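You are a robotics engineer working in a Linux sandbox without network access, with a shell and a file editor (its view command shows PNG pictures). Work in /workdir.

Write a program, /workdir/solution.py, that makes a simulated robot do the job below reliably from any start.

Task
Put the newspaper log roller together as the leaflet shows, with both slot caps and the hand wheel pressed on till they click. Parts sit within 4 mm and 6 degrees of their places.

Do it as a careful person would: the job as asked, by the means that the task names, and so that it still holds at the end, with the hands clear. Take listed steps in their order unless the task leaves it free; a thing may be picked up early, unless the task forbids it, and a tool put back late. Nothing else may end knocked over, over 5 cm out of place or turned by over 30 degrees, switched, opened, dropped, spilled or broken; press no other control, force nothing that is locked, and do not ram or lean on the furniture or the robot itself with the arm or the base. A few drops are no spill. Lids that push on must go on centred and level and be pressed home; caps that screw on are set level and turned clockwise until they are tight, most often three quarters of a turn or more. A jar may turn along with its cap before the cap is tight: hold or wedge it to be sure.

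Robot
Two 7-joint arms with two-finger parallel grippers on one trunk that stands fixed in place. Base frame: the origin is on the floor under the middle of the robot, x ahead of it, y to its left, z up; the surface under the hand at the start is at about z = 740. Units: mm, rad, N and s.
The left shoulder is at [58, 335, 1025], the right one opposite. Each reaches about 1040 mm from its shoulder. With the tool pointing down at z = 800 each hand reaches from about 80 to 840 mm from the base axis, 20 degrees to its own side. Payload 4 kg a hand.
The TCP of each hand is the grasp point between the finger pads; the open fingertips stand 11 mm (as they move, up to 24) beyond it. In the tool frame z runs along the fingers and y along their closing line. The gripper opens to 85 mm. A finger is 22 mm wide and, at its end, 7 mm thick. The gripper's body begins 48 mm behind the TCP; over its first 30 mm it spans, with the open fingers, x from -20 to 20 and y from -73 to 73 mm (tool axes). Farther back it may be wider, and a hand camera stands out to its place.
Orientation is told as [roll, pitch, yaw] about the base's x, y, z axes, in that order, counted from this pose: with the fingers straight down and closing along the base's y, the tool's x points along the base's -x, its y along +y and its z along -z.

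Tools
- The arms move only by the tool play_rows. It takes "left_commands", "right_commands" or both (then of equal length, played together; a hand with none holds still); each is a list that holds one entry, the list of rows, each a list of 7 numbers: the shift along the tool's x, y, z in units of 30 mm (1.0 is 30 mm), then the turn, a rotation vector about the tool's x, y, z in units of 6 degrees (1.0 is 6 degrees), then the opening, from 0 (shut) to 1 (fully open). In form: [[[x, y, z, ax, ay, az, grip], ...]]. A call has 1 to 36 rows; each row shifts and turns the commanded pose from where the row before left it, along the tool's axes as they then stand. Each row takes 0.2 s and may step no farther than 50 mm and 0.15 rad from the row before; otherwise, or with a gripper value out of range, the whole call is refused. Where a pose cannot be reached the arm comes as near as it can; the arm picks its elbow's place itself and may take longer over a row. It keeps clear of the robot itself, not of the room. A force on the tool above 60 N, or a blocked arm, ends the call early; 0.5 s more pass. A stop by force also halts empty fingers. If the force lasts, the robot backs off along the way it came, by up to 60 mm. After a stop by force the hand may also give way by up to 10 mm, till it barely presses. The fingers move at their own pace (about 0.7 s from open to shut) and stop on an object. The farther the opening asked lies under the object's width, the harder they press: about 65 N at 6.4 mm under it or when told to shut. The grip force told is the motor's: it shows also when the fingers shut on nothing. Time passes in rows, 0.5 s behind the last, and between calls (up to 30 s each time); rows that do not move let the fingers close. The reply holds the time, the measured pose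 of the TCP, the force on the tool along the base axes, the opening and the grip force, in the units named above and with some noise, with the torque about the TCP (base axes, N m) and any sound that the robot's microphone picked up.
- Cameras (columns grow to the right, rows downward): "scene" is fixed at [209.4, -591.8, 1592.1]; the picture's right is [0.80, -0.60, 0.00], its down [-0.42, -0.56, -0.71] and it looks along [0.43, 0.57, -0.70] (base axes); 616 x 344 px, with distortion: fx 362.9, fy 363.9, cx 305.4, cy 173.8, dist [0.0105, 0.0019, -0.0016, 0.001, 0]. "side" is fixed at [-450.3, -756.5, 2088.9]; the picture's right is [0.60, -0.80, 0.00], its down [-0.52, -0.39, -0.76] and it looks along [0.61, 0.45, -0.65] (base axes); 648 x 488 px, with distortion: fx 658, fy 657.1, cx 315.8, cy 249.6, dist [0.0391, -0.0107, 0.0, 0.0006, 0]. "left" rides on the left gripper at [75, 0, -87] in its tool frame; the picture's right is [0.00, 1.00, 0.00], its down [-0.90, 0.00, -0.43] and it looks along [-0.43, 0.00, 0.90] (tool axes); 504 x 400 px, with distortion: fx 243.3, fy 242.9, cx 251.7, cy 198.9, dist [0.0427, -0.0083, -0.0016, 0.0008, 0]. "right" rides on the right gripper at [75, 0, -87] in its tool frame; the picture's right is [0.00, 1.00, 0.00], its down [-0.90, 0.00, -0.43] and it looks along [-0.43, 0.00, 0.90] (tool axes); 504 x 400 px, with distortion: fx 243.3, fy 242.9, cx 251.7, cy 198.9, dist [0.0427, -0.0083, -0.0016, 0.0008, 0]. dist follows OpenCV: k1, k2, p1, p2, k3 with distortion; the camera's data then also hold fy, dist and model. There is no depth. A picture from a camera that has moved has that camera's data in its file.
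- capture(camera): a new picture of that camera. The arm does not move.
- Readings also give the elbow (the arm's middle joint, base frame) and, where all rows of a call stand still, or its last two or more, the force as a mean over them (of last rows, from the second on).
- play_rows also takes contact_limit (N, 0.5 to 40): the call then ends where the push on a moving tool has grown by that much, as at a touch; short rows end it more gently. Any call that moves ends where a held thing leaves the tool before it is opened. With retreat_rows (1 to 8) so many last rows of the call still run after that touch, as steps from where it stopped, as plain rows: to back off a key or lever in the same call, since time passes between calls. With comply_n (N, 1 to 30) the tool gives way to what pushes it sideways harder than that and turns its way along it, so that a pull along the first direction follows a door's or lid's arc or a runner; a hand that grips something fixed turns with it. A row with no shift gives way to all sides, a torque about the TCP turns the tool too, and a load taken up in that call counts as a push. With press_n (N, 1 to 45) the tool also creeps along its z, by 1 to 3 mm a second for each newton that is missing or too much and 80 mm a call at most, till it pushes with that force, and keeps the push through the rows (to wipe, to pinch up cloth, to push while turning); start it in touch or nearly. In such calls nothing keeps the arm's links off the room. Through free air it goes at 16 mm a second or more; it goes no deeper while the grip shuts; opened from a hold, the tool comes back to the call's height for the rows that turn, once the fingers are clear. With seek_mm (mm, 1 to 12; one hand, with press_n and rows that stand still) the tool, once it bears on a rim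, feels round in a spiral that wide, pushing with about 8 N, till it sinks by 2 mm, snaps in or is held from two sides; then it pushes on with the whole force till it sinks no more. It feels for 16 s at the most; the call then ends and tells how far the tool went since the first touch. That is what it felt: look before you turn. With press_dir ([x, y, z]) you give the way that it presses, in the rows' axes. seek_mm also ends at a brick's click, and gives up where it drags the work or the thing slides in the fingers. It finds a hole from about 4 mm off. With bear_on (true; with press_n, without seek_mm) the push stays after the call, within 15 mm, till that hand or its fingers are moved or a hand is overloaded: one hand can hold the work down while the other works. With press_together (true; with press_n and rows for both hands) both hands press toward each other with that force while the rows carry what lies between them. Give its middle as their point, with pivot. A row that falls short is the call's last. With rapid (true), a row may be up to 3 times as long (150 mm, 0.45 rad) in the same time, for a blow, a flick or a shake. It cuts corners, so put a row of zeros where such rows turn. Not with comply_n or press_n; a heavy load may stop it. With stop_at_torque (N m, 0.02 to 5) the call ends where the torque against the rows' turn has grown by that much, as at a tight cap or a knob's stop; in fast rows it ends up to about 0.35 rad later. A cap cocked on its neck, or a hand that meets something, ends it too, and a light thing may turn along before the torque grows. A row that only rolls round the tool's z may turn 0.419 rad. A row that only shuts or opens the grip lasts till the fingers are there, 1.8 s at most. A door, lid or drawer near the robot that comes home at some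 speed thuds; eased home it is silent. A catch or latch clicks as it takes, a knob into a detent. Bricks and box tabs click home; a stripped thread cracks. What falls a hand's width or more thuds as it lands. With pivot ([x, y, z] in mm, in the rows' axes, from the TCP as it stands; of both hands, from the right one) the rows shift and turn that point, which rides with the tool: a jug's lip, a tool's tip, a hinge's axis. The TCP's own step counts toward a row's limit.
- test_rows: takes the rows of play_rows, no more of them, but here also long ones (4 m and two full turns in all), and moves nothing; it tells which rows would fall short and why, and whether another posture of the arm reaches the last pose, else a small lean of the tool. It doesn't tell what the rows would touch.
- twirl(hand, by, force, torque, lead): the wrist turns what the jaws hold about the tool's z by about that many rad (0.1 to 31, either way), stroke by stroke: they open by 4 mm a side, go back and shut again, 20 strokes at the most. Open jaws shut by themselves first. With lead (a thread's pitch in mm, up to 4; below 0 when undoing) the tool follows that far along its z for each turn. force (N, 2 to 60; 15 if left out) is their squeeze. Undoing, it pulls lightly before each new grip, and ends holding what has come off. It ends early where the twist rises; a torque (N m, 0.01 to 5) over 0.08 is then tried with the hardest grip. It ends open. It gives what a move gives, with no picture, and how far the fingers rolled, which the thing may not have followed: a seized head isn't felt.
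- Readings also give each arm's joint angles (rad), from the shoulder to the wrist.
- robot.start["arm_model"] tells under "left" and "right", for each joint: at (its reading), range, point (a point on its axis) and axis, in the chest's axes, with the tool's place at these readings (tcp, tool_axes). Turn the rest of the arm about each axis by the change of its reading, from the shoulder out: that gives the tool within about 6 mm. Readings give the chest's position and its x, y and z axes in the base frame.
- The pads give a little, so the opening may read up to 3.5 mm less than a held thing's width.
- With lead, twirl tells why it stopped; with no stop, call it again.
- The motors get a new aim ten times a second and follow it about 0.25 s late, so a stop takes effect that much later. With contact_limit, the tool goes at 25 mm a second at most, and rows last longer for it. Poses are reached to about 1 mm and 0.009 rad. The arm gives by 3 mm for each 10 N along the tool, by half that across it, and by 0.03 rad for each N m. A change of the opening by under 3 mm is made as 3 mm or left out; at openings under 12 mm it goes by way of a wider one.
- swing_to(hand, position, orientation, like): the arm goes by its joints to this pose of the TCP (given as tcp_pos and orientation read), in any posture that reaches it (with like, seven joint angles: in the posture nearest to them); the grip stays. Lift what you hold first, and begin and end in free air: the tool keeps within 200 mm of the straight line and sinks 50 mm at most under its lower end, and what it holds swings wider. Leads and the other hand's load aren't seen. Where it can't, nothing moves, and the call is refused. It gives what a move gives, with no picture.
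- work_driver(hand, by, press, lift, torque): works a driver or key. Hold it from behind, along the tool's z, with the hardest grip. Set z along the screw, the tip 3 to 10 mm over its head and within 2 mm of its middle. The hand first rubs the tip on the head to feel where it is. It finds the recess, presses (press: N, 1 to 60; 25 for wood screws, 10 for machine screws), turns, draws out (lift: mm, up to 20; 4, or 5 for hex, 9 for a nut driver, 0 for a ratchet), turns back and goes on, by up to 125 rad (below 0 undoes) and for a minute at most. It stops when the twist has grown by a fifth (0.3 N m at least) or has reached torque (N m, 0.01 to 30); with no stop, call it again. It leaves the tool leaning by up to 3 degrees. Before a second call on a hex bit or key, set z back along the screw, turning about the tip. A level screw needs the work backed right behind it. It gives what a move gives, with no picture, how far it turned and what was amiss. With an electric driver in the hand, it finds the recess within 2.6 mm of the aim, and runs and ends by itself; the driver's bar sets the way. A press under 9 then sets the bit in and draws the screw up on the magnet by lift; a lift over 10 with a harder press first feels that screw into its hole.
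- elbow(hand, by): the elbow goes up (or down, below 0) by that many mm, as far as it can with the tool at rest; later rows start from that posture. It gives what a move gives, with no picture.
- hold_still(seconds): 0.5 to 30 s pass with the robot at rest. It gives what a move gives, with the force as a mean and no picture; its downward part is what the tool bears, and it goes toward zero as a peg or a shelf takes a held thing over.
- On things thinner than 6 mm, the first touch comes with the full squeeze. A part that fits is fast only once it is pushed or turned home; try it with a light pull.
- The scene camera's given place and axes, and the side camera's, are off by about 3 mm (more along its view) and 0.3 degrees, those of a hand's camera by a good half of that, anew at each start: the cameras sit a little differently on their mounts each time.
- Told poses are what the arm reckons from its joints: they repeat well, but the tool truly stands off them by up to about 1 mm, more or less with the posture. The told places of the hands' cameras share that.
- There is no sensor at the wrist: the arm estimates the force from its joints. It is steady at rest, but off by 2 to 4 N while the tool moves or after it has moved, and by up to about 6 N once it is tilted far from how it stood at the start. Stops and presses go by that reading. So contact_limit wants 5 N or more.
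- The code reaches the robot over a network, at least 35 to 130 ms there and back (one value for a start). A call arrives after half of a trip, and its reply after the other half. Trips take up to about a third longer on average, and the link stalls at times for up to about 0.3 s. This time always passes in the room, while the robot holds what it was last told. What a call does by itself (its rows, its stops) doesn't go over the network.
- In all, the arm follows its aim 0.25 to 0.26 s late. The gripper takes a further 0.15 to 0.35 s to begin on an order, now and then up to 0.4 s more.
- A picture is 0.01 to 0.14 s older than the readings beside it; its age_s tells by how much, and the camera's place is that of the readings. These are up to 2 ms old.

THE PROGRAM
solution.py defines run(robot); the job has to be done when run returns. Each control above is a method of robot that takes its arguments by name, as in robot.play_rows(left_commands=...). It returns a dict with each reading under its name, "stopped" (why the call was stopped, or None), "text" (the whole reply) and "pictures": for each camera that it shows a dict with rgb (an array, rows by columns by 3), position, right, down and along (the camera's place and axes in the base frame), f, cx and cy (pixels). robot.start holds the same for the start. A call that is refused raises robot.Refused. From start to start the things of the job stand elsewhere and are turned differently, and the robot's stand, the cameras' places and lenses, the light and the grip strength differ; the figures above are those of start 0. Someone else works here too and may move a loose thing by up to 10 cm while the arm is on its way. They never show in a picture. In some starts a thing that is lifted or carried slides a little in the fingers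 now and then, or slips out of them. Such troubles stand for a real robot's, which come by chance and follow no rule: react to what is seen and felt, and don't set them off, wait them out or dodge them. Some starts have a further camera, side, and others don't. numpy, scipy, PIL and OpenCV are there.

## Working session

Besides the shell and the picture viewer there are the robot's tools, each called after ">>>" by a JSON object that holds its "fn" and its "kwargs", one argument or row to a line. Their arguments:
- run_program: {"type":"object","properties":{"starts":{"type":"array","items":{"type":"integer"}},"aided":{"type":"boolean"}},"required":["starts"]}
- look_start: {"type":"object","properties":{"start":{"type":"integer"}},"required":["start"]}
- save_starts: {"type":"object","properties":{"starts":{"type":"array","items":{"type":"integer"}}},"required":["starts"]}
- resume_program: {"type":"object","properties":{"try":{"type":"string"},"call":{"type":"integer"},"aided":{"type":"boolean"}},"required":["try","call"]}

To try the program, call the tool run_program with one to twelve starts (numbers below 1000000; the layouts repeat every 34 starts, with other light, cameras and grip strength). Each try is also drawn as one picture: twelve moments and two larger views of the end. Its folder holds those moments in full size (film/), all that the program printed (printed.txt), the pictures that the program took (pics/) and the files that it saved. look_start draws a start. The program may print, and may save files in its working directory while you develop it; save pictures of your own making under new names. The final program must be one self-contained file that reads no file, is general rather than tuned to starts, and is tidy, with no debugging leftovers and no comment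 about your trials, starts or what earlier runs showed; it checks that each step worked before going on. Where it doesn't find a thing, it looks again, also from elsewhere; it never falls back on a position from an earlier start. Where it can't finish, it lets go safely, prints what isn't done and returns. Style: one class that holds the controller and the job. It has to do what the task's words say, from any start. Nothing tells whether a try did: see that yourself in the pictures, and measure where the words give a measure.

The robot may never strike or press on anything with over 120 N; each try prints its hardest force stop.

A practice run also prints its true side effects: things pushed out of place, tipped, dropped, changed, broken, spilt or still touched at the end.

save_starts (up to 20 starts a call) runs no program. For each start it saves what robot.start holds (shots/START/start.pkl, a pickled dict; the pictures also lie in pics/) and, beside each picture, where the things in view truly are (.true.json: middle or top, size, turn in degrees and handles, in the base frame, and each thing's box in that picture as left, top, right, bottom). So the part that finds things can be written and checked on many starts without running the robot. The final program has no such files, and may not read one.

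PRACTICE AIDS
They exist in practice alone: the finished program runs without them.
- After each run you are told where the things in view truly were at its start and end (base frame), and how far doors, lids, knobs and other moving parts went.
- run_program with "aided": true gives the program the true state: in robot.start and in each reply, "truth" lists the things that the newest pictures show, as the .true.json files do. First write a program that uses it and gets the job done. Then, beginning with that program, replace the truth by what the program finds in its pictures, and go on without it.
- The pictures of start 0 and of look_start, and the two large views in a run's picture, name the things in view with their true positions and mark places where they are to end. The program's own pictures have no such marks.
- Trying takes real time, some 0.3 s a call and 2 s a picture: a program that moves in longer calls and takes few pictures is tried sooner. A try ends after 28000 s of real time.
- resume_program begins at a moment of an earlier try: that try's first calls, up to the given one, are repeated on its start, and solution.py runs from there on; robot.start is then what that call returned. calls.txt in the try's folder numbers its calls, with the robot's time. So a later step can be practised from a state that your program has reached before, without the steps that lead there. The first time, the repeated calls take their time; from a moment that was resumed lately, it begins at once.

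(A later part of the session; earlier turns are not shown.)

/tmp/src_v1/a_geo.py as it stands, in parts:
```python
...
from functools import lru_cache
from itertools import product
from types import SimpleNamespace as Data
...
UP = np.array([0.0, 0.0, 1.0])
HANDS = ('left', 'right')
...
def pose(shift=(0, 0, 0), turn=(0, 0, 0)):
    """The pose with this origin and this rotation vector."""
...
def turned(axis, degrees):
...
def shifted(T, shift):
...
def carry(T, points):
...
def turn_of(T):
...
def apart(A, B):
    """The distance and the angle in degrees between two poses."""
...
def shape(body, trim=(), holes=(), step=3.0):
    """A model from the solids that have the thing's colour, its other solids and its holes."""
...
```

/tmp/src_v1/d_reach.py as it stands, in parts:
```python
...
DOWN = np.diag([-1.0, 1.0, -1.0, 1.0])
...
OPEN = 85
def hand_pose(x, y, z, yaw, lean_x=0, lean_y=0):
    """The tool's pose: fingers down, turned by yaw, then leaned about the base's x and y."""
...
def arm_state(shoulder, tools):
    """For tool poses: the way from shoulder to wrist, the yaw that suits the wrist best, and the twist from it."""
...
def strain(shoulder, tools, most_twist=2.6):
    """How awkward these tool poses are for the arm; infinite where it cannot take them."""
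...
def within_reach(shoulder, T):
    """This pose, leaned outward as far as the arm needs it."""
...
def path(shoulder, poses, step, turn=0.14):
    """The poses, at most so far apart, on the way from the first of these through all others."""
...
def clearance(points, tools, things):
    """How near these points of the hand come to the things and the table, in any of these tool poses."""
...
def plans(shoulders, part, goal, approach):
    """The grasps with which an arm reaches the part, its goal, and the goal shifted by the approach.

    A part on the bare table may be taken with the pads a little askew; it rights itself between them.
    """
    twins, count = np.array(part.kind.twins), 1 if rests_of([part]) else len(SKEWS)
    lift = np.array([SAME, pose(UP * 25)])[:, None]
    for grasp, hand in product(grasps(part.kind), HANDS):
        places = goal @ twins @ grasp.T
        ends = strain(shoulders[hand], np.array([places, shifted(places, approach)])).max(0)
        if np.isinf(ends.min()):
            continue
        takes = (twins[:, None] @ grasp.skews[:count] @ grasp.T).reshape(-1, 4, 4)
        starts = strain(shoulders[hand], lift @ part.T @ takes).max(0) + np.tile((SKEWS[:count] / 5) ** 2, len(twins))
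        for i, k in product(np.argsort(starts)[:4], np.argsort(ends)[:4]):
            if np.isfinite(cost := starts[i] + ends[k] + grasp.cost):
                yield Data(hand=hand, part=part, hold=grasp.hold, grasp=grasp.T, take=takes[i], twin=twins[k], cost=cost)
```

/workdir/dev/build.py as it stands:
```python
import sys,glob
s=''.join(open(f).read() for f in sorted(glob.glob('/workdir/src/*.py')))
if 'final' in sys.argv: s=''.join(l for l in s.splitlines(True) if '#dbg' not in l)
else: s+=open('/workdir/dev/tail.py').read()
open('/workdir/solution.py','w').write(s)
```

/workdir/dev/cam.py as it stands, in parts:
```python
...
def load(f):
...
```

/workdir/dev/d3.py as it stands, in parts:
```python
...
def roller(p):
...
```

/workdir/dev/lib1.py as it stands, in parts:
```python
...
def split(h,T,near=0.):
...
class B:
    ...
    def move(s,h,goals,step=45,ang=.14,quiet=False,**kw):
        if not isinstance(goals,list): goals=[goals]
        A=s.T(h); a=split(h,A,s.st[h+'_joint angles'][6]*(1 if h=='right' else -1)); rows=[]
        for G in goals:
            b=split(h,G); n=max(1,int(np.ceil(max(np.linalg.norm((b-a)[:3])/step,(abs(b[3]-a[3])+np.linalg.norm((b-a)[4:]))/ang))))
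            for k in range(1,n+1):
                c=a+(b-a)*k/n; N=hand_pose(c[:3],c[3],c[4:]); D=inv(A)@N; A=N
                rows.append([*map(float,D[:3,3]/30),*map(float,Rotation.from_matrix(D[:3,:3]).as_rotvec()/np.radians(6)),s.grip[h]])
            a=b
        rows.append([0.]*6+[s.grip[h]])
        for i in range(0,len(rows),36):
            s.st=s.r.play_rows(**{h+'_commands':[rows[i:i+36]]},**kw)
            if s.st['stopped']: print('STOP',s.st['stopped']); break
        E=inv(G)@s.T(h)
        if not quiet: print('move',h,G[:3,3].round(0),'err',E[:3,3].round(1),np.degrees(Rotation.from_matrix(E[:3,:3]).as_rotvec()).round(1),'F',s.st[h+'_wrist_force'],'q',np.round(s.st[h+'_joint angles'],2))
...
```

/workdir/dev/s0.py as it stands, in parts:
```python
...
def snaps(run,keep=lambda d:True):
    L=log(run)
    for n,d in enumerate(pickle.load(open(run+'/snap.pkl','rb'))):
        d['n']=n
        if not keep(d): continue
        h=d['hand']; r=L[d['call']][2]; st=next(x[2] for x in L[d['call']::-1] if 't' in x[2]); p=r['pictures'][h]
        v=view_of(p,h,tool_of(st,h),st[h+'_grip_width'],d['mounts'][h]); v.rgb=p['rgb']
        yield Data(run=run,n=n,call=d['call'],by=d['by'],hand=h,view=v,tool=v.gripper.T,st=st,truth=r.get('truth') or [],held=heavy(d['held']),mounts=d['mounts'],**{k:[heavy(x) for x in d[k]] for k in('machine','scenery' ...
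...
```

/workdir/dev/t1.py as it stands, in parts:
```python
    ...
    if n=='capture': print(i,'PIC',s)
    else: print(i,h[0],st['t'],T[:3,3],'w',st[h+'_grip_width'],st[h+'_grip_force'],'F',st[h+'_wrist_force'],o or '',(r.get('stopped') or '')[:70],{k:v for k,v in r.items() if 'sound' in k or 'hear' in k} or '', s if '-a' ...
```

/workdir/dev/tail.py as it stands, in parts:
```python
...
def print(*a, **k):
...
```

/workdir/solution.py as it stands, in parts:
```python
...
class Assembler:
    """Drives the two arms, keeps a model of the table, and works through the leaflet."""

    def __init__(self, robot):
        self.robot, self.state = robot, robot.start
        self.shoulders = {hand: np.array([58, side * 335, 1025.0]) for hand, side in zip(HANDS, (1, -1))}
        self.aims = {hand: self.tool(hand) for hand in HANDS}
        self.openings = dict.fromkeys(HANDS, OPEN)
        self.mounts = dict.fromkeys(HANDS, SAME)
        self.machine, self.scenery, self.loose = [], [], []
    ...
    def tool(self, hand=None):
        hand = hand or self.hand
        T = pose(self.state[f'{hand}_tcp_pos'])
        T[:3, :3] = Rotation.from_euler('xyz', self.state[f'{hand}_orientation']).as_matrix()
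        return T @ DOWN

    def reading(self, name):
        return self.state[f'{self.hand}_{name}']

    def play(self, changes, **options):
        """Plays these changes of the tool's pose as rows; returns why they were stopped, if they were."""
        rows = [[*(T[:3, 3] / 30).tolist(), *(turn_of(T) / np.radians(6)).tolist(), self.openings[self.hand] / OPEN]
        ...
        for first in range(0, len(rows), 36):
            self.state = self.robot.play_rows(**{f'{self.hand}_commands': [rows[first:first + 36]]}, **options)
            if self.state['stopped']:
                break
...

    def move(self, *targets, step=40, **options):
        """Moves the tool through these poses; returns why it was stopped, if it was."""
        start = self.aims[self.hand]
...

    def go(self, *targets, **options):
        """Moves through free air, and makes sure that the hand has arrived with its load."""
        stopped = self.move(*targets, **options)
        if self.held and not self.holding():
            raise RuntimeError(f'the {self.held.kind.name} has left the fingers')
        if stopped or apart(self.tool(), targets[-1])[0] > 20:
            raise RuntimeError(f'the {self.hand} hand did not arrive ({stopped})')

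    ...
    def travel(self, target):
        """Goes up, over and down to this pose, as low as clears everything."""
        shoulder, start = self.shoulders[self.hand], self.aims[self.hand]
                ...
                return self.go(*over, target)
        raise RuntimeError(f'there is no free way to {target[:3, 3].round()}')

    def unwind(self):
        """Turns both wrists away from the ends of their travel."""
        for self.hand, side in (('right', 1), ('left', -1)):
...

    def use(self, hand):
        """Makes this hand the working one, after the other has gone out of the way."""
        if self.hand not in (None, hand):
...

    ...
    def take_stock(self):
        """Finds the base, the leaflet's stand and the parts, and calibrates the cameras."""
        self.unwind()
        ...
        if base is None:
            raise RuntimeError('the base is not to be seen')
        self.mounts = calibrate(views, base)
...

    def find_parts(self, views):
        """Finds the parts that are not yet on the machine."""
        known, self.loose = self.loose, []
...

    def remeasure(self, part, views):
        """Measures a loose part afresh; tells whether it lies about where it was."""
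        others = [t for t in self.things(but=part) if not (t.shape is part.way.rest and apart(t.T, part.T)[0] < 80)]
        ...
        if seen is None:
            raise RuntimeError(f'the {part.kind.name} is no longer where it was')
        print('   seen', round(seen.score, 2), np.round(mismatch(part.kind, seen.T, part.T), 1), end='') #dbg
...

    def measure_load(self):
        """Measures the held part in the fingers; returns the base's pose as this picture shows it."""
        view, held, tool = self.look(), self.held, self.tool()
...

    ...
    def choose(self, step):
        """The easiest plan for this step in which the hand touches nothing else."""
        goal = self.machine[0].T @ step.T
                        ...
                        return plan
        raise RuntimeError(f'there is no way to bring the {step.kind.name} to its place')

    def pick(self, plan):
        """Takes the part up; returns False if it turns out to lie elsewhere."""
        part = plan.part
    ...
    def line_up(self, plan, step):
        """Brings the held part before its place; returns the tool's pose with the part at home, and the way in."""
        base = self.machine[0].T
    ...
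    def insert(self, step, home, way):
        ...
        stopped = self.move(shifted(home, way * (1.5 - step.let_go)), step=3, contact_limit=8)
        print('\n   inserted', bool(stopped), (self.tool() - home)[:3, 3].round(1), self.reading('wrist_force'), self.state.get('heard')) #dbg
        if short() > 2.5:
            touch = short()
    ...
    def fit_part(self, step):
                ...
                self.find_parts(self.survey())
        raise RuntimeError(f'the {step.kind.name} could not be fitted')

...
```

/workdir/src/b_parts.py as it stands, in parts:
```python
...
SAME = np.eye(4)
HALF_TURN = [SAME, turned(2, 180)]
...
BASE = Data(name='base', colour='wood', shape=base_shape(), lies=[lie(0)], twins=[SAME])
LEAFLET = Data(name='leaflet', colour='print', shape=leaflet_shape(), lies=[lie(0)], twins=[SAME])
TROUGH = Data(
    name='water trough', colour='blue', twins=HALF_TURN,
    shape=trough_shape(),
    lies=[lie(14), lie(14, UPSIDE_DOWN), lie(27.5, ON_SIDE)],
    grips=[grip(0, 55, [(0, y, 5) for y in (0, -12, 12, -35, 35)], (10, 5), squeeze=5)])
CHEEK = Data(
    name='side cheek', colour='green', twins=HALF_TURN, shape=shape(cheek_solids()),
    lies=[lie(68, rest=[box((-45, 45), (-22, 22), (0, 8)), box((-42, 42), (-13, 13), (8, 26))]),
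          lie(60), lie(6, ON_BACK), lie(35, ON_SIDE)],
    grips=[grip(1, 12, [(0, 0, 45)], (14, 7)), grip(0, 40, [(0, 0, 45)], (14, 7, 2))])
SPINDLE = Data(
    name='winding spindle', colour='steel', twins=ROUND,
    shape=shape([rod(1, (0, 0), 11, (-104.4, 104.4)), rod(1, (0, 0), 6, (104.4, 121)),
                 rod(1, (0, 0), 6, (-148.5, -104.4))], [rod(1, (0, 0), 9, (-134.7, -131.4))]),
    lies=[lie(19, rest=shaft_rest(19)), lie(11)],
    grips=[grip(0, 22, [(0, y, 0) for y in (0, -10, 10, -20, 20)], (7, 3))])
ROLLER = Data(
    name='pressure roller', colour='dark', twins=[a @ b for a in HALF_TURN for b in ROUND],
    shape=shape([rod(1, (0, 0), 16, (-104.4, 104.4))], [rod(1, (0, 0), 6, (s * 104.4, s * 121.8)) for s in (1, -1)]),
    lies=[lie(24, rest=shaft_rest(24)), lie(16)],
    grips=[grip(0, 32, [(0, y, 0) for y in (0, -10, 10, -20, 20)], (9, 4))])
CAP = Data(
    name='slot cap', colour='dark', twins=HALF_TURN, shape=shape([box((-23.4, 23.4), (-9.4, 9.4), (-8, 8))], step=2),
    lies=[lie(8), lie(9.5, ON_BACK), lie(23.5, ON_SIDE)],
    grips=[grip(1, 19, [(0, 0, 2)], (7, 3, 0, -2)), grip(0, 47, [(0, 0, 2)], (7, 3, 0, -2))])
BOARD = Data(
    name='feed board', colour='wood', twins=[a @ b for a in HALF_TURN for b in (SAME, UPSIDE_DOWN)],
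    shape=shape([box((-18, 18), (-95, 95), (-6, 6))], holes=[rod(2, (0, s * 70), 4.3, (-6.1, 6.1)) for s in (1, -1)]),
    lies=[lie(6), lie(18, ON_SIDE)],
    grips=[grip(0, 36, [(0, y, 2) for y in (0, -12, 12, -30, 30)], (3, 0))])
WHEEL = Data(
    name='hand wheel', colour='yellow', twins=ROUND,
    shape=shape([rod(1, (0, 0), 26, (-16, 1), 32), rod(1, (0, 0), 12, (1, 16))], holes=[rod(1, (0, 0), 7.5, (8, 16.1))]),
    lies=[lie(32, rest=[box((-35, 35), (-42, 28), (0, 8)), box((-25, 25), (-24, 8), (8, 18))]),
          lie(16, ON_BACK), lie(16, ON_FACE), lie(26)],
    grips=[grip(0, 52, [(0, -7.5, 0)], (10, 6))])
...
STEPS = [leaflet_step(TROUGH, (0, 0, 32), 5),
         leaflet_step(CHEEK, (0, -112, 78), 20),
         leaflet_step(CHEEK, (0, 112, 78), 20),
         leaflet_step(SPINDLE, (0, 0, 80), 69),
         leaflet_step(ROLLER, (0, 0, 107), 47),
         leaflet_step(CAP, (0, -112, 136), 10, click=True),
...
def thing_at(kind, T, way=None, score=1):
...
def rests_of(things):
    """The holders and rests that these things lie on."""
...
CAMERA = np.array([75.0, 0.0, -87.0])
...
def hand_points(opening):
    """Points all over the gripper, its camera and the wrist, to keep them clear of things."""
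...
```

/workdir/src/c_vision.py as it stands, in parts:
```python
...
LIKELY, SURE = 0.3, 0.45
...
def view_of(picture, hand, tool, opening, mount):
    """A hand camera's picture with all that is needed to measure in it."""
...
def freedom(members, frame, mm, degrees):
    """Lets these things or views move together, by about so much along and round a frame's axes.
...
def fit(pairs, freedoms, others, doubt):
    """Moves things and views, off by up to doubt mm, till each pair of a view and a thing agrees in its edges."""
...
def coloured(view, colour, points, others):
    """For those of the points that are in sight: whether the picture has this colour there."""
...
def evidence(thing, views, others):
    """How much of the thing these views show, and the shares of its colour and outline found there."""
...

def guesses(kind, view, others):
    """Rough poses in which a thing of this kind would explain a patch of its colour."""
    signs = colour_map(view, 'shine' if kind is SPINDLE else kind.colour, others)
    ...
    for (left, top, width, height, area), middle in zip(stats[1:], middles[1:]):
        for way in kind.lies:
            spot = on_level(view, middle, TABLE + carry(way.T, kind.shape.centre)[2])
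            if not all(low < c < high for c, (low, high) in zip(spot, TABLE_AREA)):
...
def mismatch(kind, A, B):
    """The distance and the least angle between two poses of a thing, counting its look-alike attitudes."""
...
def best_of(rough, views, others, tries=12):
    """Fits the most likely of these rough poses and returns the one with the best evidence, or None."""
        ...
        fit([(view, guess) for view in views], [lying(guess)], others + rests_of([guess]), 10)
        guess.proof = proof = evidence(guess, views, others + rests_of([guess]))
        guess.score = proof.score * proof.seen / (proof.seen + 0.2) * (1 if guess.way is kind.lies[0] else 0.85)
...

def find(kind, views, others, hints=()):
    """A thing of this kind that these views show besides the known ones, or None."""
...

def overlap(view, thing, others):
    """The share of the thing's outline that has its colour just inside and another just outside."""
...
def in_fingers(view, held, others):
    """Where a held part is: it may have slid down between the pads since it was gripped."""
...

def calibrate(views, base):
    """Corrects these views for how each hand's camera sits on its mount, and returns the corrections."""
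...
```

```bash
cd /workdir
python3 - <<'EOF'
import re
p='/workdir/src/d_reach.py'; s=open(p).read()
s=s.replace("""    A part on the bare table may be taken with the pads a little askew; it rights itself between them.
""","""    A part on the bare table may be taken with the pads a little askew; it mostly rights itself between them.
""")
s=s.replace("""                yield Data(hand=hand, part=part, hold=grasp.hold, grasp=grasp.T, take=takes[i], twin=twins[k], cost=cost)""",
"""                gripped = [inv(grasp.skews[skew] @ grasp.T) for skew in sorted({0, i % count})]
                yield Data(hand=hand, part=part, hold=grasp.hold, grasp=grasp.T, gripped=gripped,
                           take=takes[i], twin=twins[k], cost=cost)""")
open(p,'w').write(s)

p='/workdir/src/c_vision.py'; s=open(p).read()
s=s.replace('''def guesses(kind, view, others):
    """Rough poses in which a thing of this kind would explain a patch of its colour."""''','''def guesses(kind, lies, view, others):
    """Rough poses in which a thing of this kind, in one of these lies, would explain a patch of its colour."""''')
s=s.replace("        for way in kind.lies:\n            spot","        for way in lies:\n            spot")
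s=s.replace("""        guess.proof = proof = evidence(""","""        proof = evidence(""")
old=s[s.index("def find(kind, views"):s.index("def overlap(")]
new='''def find(kind, views, others, hints=(), fallen=False):
    """A thing of this kind that these views show besides the known ones, or None.

    Unless it has fallen, it is taken to stand upright if that fits the pictures well.
    """
    upright = [way for way in kind.lies if fallen or apart(way.T, SAME)[1] < 1]
    best = best_of(hints, views, others)
    for lies, enough in ((upright, 0.7), ([way for way in kind.lies if all(way is not u for u in upright)], SURE)):
        if lies and (best is None or best.score < enough):
            rough = sorted((g for view in views for g in guesses(kind, lies, view, others)), key=lambda g: -g.score)[:150]
            for guess in rough:
                core = carry(guess.T, kind.shape.core[:40])
                shown = np.concatenate([coloured(view, kind.colour, core, others) for view in views])
                guess.score *= (shown.sum() / (len(shown) + 1)) ** 2 * (1 if guess.way is kind.lies[0] else 0.8)
            best = max(filter(None, (best, best_of(rough, views, others))), key=lambda g: g.score, default=None)
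    return best if best is not None and best.score > LIKELY else None


'''
s=s.replace(old,new)
s=s.replace('''def calibrate(views, base):''','''def as_seen(view, machine, others):
    """The things of the machine, moved together to where this view shows them."""
    machine = [Data(**vars(thing)) for thing in machine]
    together = freedom(machine, machine[0].T, (1.5, 1.5, 0.5), (0.05, 0.05, 0.3))
    fit([(view, thing) for thing in machine], [together], machine + others, 5)
    return machine


def calibrate(views, base):''')
open(p,'w').write(s)
EOF
cat > src/e_job.py <<'EOF'


# The controller and the job

# Where each hand's camera looks over the table: its place, its yaw and its outward tilt in degrees.
SURVEY = dict(right=[(600, -280, 1150, 180, 12), (770, -300, 1150, 180, 15), (690, -60, 1180, 180, 40),
                     (650, 0, 1150, 180, 12), (650, -20, 1040, 250, 12)],
              left=[(560, 430, 1150, 180, 12), (770, 430, 1150, 180, 18), (740, 170, 1150, 180, 28),
                    (570, 110, 1150, 180, 12), (650, 100, 1040, 110, 12)])
SURVEY_SHIFTS = [(0, 0, 0), (-70, 40, 20), (-30, -50, 30)]
PARKED = dict(left=hand_pose(330, 480, 1060, 3.5), right=hand_pose(330, -480, 1060, 2.8))


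class Assembler:
    """Drives the two arms, keeps a model of the table, and works through the leaflet."""

    def __init__(self, robot):
        self.robot, self.state = robot, robot.start
        self.shoulders = {hand: np.array([58, side * 335, 1025.0]) for hand, side in zip(HANDS, (1, -1))}
        self.aims = {hand: self.tool(hand) for hand in HANDS}
        self.openings = dict.fromkeys(HANDS, OPEN)
        self.mounts = dict.fromkeys(HANDS, SAME)
        self.survey_shifts = cycle(SURVEY_SHIFTS)
        self.machine, self.scenery, self.loose = [], [], []
        self.fallen = set()
        self.hand = self.held = None
        self.clicked = False

    # Moving

    def tool(self, hand=None):
        hand = hand or self.hand
        T = pose(self.state[f'{hand}_tcp_pos'])
        T[:3, :3] = Rotation.from_euler('xyz', self.state[f'{hand}_orientation']).as_matrix()
        return T @ DOWN

    def reading(self, name):
        return self.state[f'{self.hand}_{name}']

    def play(self, changes, **options):
        """Plays these changes of the tool's pose as rows; returns why they were stopped, if they were."""
        rows = [[*(T[:3, 3] / 30).tolist(), *(turn_of(T) / np.radians(6)).tolist(), self.openings[self.hand] / OPEN]
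                for T in changes]
        for first in range(0, len(rows), 36):
            self.state = self.robot.play_rows(**{f'{self.hand}_commands': [rows[first:first + 36]]}, **options)
            self.clicked |= any(word in str(self.state.get('heard')) for word in ('snap', 'click'))
            if self.state['stopped']:
                break
        return self.state['stopped']

    def move(self, *targets, step=40, **options):
        """Moves the tool through these poses; returns why it was stopped, if it was."""
        start = self.aims[self.hand]
        poses = [start, *path(self.shoulders[self.hand], [start, *targets], step)]
        stopped = self.play([inv(a) @ b for a, b in zip(poses, poses[1:])], **options)
        self.aims[self.hand] = self.tool() if stopped else targets[-1]
        return stopped

    def go(self, *targets, **options):
        """Moves through free air, and makes sure that the hand has arrived with its load."""
        distance = apart(self.aims[self.hand], targets[-1])[0]
        stopped = self.move(*targets, **options)
        miss = apart(self.tool(), targets[-1])[0]
        if distance > 40 or miss > 1.5:
            self.aims[self.hand] = self.tool()
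        self.check_load()
        if stopped or miss > 20:
            raise RuntimeError(f'the {self.hand} hand did not arrive ({stopped})')

    def jaws(self, opening):
        self.openings[self.hand] = min(opening, OPEN)
        self.play([SAME, SAME])

    def holding(self):
        return abs(self.reading('grip_width') - self.held.hold.width) < 4 and self.reading('grip_force') > 8

    def check_load(self):
        if self.held and not self.holding():
            self.fallen.add(self.held.kind.name)
            raise RuntimeError(f'the {self.held.kind.name} has left the fingers')

    def things(self, but=None):
        return [t for t in self.machine + self.scenery + self.loose + rests_of(self.loose) if t is not but]

    def travel(self, target):
        """Goes up, over and down to this pose, as low as clears everything."""
        shoulder, start = self.shoulders[self.hand], self.aims[self.hand]
        points = hand_points(round(self.reading('grip_width')))
        if self.held:
            points = np.vstack([points, carry(self.held.in_hand, self.held.shape.points[::3])])
        for height in range(int(min(start[2, 3], target[2, 3])), 1150, 20):
            over = [within_reach(shoulder, shifted(T, UP * max(height - T[2, 3], 0))) for T in (start, target)]
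            if clearance(points, [over[0], *path(shoulder, over, 25)], self.things()) > 25:
                return self.go(*over, target)
        raise RuntimeError(f'there is no free way to {target[:3, 3].round()}')

    def unwind(self):
        """Turns both wrists away from the ends of their travel."""
        for self.hand, side in (('right', 1), ('left', -1)):
            self.play([pose(turn=UP * side * self.reading('joint angles')[6] / 16)] * 8)
            self.aims[self.hand] = self.tool()

    def use(self, hand):
        """Makes this hand the working one, after the other has gone out of the way."""
        if self.hand not in (None, hand):
            self.travel(PARKED[self.hand])
        self.hand = hand

    # Looking

    def look(self):
        picture = self.robot.capture(camera=self.hand)['pictures'][self.hand]
        return view_of(picture, self.hand, self.tool(), self.reading('grip_width'), self.mounts[self.hand])

    def survey(self):
        """Pictures of the whole table from both hands, each time from other places."""
        views, shift = [], next(self.survey_shifts)
        for hand in ('right', 'left'):
            self.use(hand)
            for *place, yaw, tilt in SURVEY[hand]:
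                T = turned(2, yaw) @ turned(1, tilt) @ DOWN
                T = shifted(T, np.add(place, shift) - carry(T, CAMERA))
                (self.travel if self.machine else self.go)(T)
                views.append(self.look())
        return views

    def take_stock(self):
        """Finds the base, the leaflet's stand and the parts, and calibrates the cameras."""
        self.unwind()
        for _ in SURVEY_SHIFTS:
            views = self.survey()
            if base := find(BASE, views, []):
                self.mounts = calibrate(views, base)
                self.machine = [base]
                self.scenery = list(filter(None, [find(LEAFLET, views, self.machine)]))
                return self.find_parts(views)
        raise RuntimeError('the base is not to be seen')

    def find_parts(self, views):
        """Finds the parts that are not yet on the machine."""
        known, self.loose = self.loose, []
        kinds = [step.kind for step in STEPS[len(self.machine) - 1:]]
        for kind in sorted(kinds, key=[TROUGH, CHEEK, WHEEL, ROLLER, SPINDLE, BOARD, CAP].index):
            hints = [thing_at(kind, roller.T @ pose((x, 0, -5)) @ twin, kind.lies[0]) for roller in self.loose
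                     if kind is SPINDLE and roller.kind is ROLLER for x in (-56, 56) for twin in HALF_TURN]
            hints += [thing_at(kind, part.T, part.way) for part in known if part.kind is kind
                      and all(apart(part.T, other.T)[0] > 10 for other in self.loose)]
            self.loose += filter(None, [find(kind, views, self.things(), hints, kind.name in self.fallen)])
        print('found', [(t.kind.name[-5:], t.T[:3, 3].round().tolist(), [w is t.way for w in t.kind.lies].index(True), round(float(t.score), 2)) for t in self.loose]) #dbg

    def remeasure(self, part, views):
        """Measures a loose part afresh; tells whether it lies about where it was."""
        others = [t for t in self.things(but=part) if not (t.shape is part.way.rest and apart(t.T, part.T)[0] < 80)]
        seen = find(part.kind, views, others, [thing_at(part.kind, part.T, part.way)], part.kind.name in self.fallen)
        if seen is None or evidence(seen, views[-1:], others + rests_of([seen])).score < LIKELY:
            raise RuntimeError(f'the {part.kind.name} is no longer where it was')
        print('   seen', round(seen.score, 2), round(evidence(seen, views[-1:], others + rests_of([seen])).score, 2), np.round(mismatch(part.kind, seen.T, part.T), 1), end='') #dbg
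        same = seen.way is part.way and np.less(mismatch(part.kind, seen.T, part.T), 8).all()
        part.way, part.T = seen.way, min((seen.T @ twin for twin in part.kind.twins), key=lambda T: apart(T, part.T)[1])
        return same

    def measure_load(self):
        """Measures the held part in the fingers; returns the base's pose as this picture shows it."""
        view, held, others = self.look(), self.held, self.scenery + self.loose
        seen = in_fingers(view, held, others)
        held.in_hand = inv(self.tool()) @ seen.T
        base = as_seen(view, self.machine, others + [seen])[0].T
        slide = held.in_hand @ inv(held.gripped[0]) #dbg
        print('\n   load', slide[:3, 3].round(1), np.degrees(turn_of(slide)).round(1), round(seen.score, 2), 'drift', (base - self.machine[0].T)[:3, 3].round(1), end='') #dbg
        return base

    # Picking and placing

    def choose(self, step):
        """The easiest plan for this step in which the hand touches nothing else."""
        goal = self.machine[0].T @ step.T
        approach = -goal[:3, :3] @ step.way * (step.depth + 7)
        parts = [part for part in self.loose if part.kind is step.kind]
        if not parts:
            raise RuntimeError(f'the {step.kind.name} is not to be seen')
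        options = [plan for part in parts for plan in plans(self.shoulders, part, goal, approach)]
        things = self.things()
        for plan in sorted(options, key=lambda plan: plan.cost)[:1500]:
            width = plan.hold.width
            pick, place = plan.part.T @ plan.take, shifted(goal @ plan.twin @ plan.grasp, UP * step.let_go)
            rise = [UP * height for height in (0, 12, 30, 60)]
            if (clearance(hand_points(width + 5), [shifted(place, s) for s in rise + [approach]], things) > 1.5
                    and clearance(hand_points(width), [pick], [t for t in things if t is not plan.part]) > 2):
                for plan.opening in (width + 26, width + 18, width + 12):
                    if clearance(hand_points(plan.opening), [shifted(pick, s) for s in rise], things) > 2.5:
                        print('\n ', round(self.state['t']), step.kind.name, plan.hand, round(plan.cost, 1), plan.hold.width, plan.opening, plan.grasp[:3, 3].round(0), plan.grasp[:3, 2].round(2), len(plan.gripped)) #dbg
                        return plan
        raise RuntimeError(f'there is no way to bring the {step.kind.name} to its place')

    def pick(self, plan):
        """Takes the part up; returns False if it turns out to lie elsewhere."""
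        part = plan.part
        self.use(plan.hand)
        self.travel(within_reach(self.shoulders[self.hand], shifted(part.T @ plan.take, UP * 70)))
        self.jaws(plan.opening)
        views = [self.look()]
        if not self.remeasure(part, views):
            return False
        self.go(shifted(part.T @ plan.take, UP * 25), part.T @ plan.take, step=10, contact_limit=12)
        if not self.remeasure(part, views + [self.look()]):
            self.draw_off()
            return False
        self.go(part.T @ plan.take, step=5)
        self.jaws(plan.hold.shut)
        self.look() #dbg
        self.loose = [thing for thing in self.loose if thing is not part]
        self.scenery += rests_of([part])
        self.held = Data(kind=part.kind, shape=part.shape, hold=plan.hold, gripped=plan.gripped,
                         in_hand=plan.gripped[0], origin=self.aims[self.hand])
        self.check_load()
        self.go(shifted(self.aims[self.hand], UP * 25), step=9)
        return True

    def line_up(self, plan, step):
        """Brings the held part before its place; returns the tool's pose with the part at home, and the way in."""
        base = self.machine[0].T
        way = base[:3, :3] @ step.way
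        before = -way * (step.depth + 7)

        def home():
            return base @ step.T @ plan.twin @ inv(self.held.in_hand)

        self.travel(within_reach(self.shoulders[self.hand], shifted(home(), before + UP * 25)))
        base = self.measure_load()
        self.go(shifted(home(), before), step=10)
        for _ in range(3):
            base = self.measure_load()
            off = apart(self.tool(), shifted(home(), before))
            self.go(shifted(home(), before), step=10)
            if np.less(off, (1.5, 1)).all():
                break
        return home(), way

    def insert(self, step, home, way):
        """Puts the held part in by feel: till it touches, under a light push, then searching. Tells whether it is in."""
        def inside():
            return (home - self.tool())[:3, 3] @ way - step.let_go < min((step.depth - step.let_go) / 2, 7)

        self.move(shifted(home, way * (-step.let_go or 10)), step=3, contact_limit=8)
        print('\n   inserted', bool(self.state['stopped']), (self.tool() - home)[:3, 3].round(1), self.reading('wrist_force'), self.state.get('heard')) #dbg
        for rows, search in ((6, {}), (2, dict(seek_mm=4))):
            if not inside():
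                stopped = self.play([SAME] * rows, press_n=10, press_dir=(home[:3, :3].T @ way).tolist(), **search)
                self.aims[self.hand] = shifted(self.tool(), way * (0 if stopped else 5))
                print('   sought' if search else '   pushed', (self.tool() - home)[:3, 3].round(1), self.reading('wrist_force'), self.state.get('heard'), (self.state['stopped'] or '')[30:70]) #dbg
        self.check_load()
        return inside()

    def press_home(self, way):
        """Presses the held part on, a little harder each time; tells whether it has clicked."""
        for lead, force in ((0, 22), (0, 31), (0, 40), (8, 40)):
            if not self.clicked:
                if lead:
                    self.move(shifted(self.aims[self.hand], way * lead), step=3)
                self.move(shifted(self.aims[self.hand], way * 52), step=1.5, contact_limit=force)
                print('   pressed', force, self.tool()[:3, 3].round(1), self.reading('wrist_force'), self.state.get('heard'), bool(self.state['stopped'])) #dbg
        return self.clicked

    def straighten(self, step, home, way):
        """Draws back what the pressing has pushed aside: the cheeks have some play in their sockets."""
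        level = step.way[2] == 0
        self.move(shifted(home, way * ((self.tool() - home)[:3, 3] @ way)), step=3)
        for _ in range(5 if level else 0):
            beyond = (self.tool() - home)[:3, 3] @ way
            print('   beyond', round(beyond, 1), self.reading('wrist_force')) #dbg
            if beyond < 0.7:
                break
            self.move(shifted(self.aims[self.hand], -way * np.clip(beyond, 1.5, 3)), step=1.5)
        print('   eased', (self.tool() - home)[:3, 3].round(1), self.reading('wrist_force')) #dbg

    def place(self, plan, step):
        self.clicked = False
        for _ in range(3):
            home, way = self.line_up(plan, step)
            if self.insert(step, home, way) and (not step.click or self.press_home(way)):
                break
            self.go(shifted(self.tool(), -way * (step.depth + 12)), step=5)
        else:
            raise RuntimeError(f'the {step.kind.name} does not go home')
        if step.click:
            self.straighten(step, home, way)
        self.look() #dbg
        self.release()
        self.look() #dbg
        self.machine.append(thing_at(step.kind, self.machine[0].T @ step.T))

    def draw_off(self):
        """Lifts the hand clear of what lies between its fingers, and opens them wide."""
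        for rise, step in ((25, 9), (45, 40)):
            self.go(within_reach(self.shoulders[self.hand], shifted(self.aims[self.hand], UP * rise)), step=step)
        self.jaws(OPEN)

    def release(self):
        self.jaws(self.reading('grip_width') + 5)
        self.held = None
        self.draw_off()

    def let_go(self):
        """Frees the hand; what it holds goes back to where it was taken from."""
        if self.held and self.holding():
            self.go(within_reach(self.shoulders[self.hand], shifted(self.aims[self.hand], UP * 25)), step=9)
            self.travel(within_reach(self.shoulders[self.hand], shifted(self.held.origin, UP * 35)))
            self.move(shifted(self.held.origin, UP * 20), shifted(self.held.origin, UP * -3), step=4, contact_limit=8)
        self.release()

    def fit_part(self, step):
        for _ in range(6):
            try:
                plan = self.choose(step)
                if self.pick(plan):
                    return self.place(plan, step)
            except RuntimeError as trouble:
                print(f'{trouble}; looking again')
                print('TROUBLE', self.state['t'], self.state['stopped'], self.state.get('heard'), self.reading('grip_width'), len(self.robot.log)) #dbg
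                self.look() #dbg
                self.let_go()
                self.find_parts(self.survey())
        raise RuntimeError(f'the {step.kind.name} could not be fitted')

    def run(self):
        try:
            self.take_stock()
            for step in STEPS:
                self.fit_part(step)
        except (RuntimeError, self.robot.Refused) as trouble:
            left = [step.kind.name for step in STEPS[max(len(self.machine) - 1, 0):]]
            print(f'Stopped: {trouble}. Not fitted: {", ".join(left)}.')
        for x, y, yaw, tilt in ((-60, 0, 180, 20), (-20, -100, 180, 15), (-20, 100, 180, 15), (0, -150, 270, 5)): #dbg
            T = turned(2, yaw) @ turned(1, tilt) @ DOWN #dbg
            self.travel(within_reach(self.shoulders[self.hand], shifted(T, self.machine[0].T[:3, 3] + (x, y, 310) - carry(T, CAMERA)))) #dbg
            self.look() #dbg
        self.travel(PARKED[self.hand])


def run(robot):
    Assembler(robot).run()
EOF
sed -i 's/^from itertools import product$/from itertools import cycle, product/' src/a_geo.py
python3 dev/build.py && python3 -c "import solution" && cat > /tmp/q.py <<'EOF'
import sys; sys.path.insert(0,'dev')
from s0 import *
for hand,side in zip(HANDS,(1,-1)):
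    sh=np.array([58,side*335,1025.])
    for shift in SURVEY_SHIFTS:
        out=[]
        for *place,yaw,tilt in SURVEY[hand]:
            T=turned(2,yaw)@turned(1,tilt)@DOWN; T=shifted(T,np.add(place,shift)-carry(T,CAMERA))
            out.append((round(float(strain(sh,T,np.pi)),1),round(norm(arm_state(sh,T)[0])),T[:3,3].round().tolist()))
        print(hand,shift,out)
EOF
rm -f trace.txt; python3 /tmp/q.py
```

```text
left (0, 0, 0) [(0.2, 512, [505.0, 430.0, 1049.0]), (0.5, 659, [726.0, 430.0, 1044.0]), (1.2, 609, [715.0, 170.0, 1038.0]), (0.2, 558, [515.0, 110.0, 1049.0]), (0.3, 605, [631.0, 152.0, 939.0])]
left (-70, 40, 20) [(0.2, 486, [435.0, 470.0, 1069.0]), (0.5, 618, [656.0, 470.0, 1064.0]), (1.2, 552, [645.0, 210.0, 1058.0]), (0.2, 509, [445.0, 150.0, 1069.0]), (0.3, 543, [561.0, 192.0, 959.0])]
left (-30, -50, 30) [(0.2, 504, [475.0, 380.0, 1079.0]), (0.5, 643, [696.0, 380.0, 1074.0]), (1.2, 615, [685.0, 120.0, 1068.0]), (0.2, 578, [485.0, 60.0, 1079.0]), (0.2, 602, [601.0, 102.0, 969.0])]
right (0, 0, 0) [(0.2, 537, [545.0, -280.0, 1049.0]), (0.3, 665, [720.0, -300.0, 1047.0]), (2.4, 582, [688.0, -60.0, 1065.0]), (0.2, 665, [595.0, 0.0, 1049.0]), (0.2, 626, [631.0, -72.0, 939.0])]
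right (-70, 40, 20) [(0.2, 504, [475.0, -240.0, 1069.0]), (0.3, 619, [650.0, -260.0, 1067.0]), (2.4, 564, [618.0, -20.0, 1085.0]), (0.2, 650, [525.0, 40.0, 1069.0]), (0.2, 589, [561.0, -32.0, 959.0])]
right (-30, -50, 30) [(0.2, 531, [515.0, -330.0, 1079.0]), (0.3, 654, [690.0, -350.0, 1077.0]), (2.4, 553, [658.0, -110.0, 1095.0]), (0.2, 636, [565.0, -50.0, 1079.0]), (0.2, 597, [601.0, -122.0, 969.0])]
```

```bash
cd /workdir && cat > dev/ev.py <<'EOF'
# end state of aided runs: error of each part from its place
import sys,glob,pickle,numpy as np,re
PL=[('water trough',(0,0,32)),('side cheek',(0,-112,78)),('side cheek',(0,112,78)),('winding spindle',(0,-14,80)),('pressure roller',(0,0,107)),('slot cap',(0,-112,136)),('slot cap',(0,112,136)),('feed board',(-60,0,69)),('hand wheel',(0,-151,80))]
for r in sorted((r for a in sys.argv[1:] for r in glob.glob(f'runs/{a}*')),key=lambda r:(r[:8],int(r.split('start')[1]))):
    try: L=pickle.load(open(r+'/log.pkl','rb')); S=pickle.load(open(r+'/snap.pkl','rb'))
    except Exception as e: print(r,e); continue
    p=S[-1]['machine'][0]['T'][:3,3]; b=np.array([round((p[0]-640)/50)*50+640,round(p[1]/50)*50,740.])
    tr=[t for s in S[-4:] for t in L[s['call']][2].get('truth') or []]
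    out=[]; worst=0
    for n,pl in PL:
        c=[t for t in tr if t['name']==n]
        if not c: out.append(n[-5:]+' ?'); continue
        t=min(c,key=lambda t:np.linalg.norm(t['centre']-b-pl)); e=t['centre']-b-pl; worst=max(worst,np.linalg.norm(e))
        if np.linalg.norm(e)>1.1 or t['tilt']>2 and n not in('winding spindle','pressure roller','hand wheel'): out.append(f"{n.split()[1]} {e.astype(int).tolist()}"+(f" t{t['tilt']}" if t['tilt']>1 else ''))
    T=open(r+'/trace.txt').read(); t=[x[2]['t'] for x in L if 't' in x[2]][-1]
    print(r[5:],f't={t:.0f} worst={worst:.1f}',*out,'| seeks',T.count('sought'),'pushes',T.count('pushed'),'troubles',T.count('TROUBLE'),'STOPPED' if 'Stopped' in T else '')
EOF
```

```text
(no output)
```

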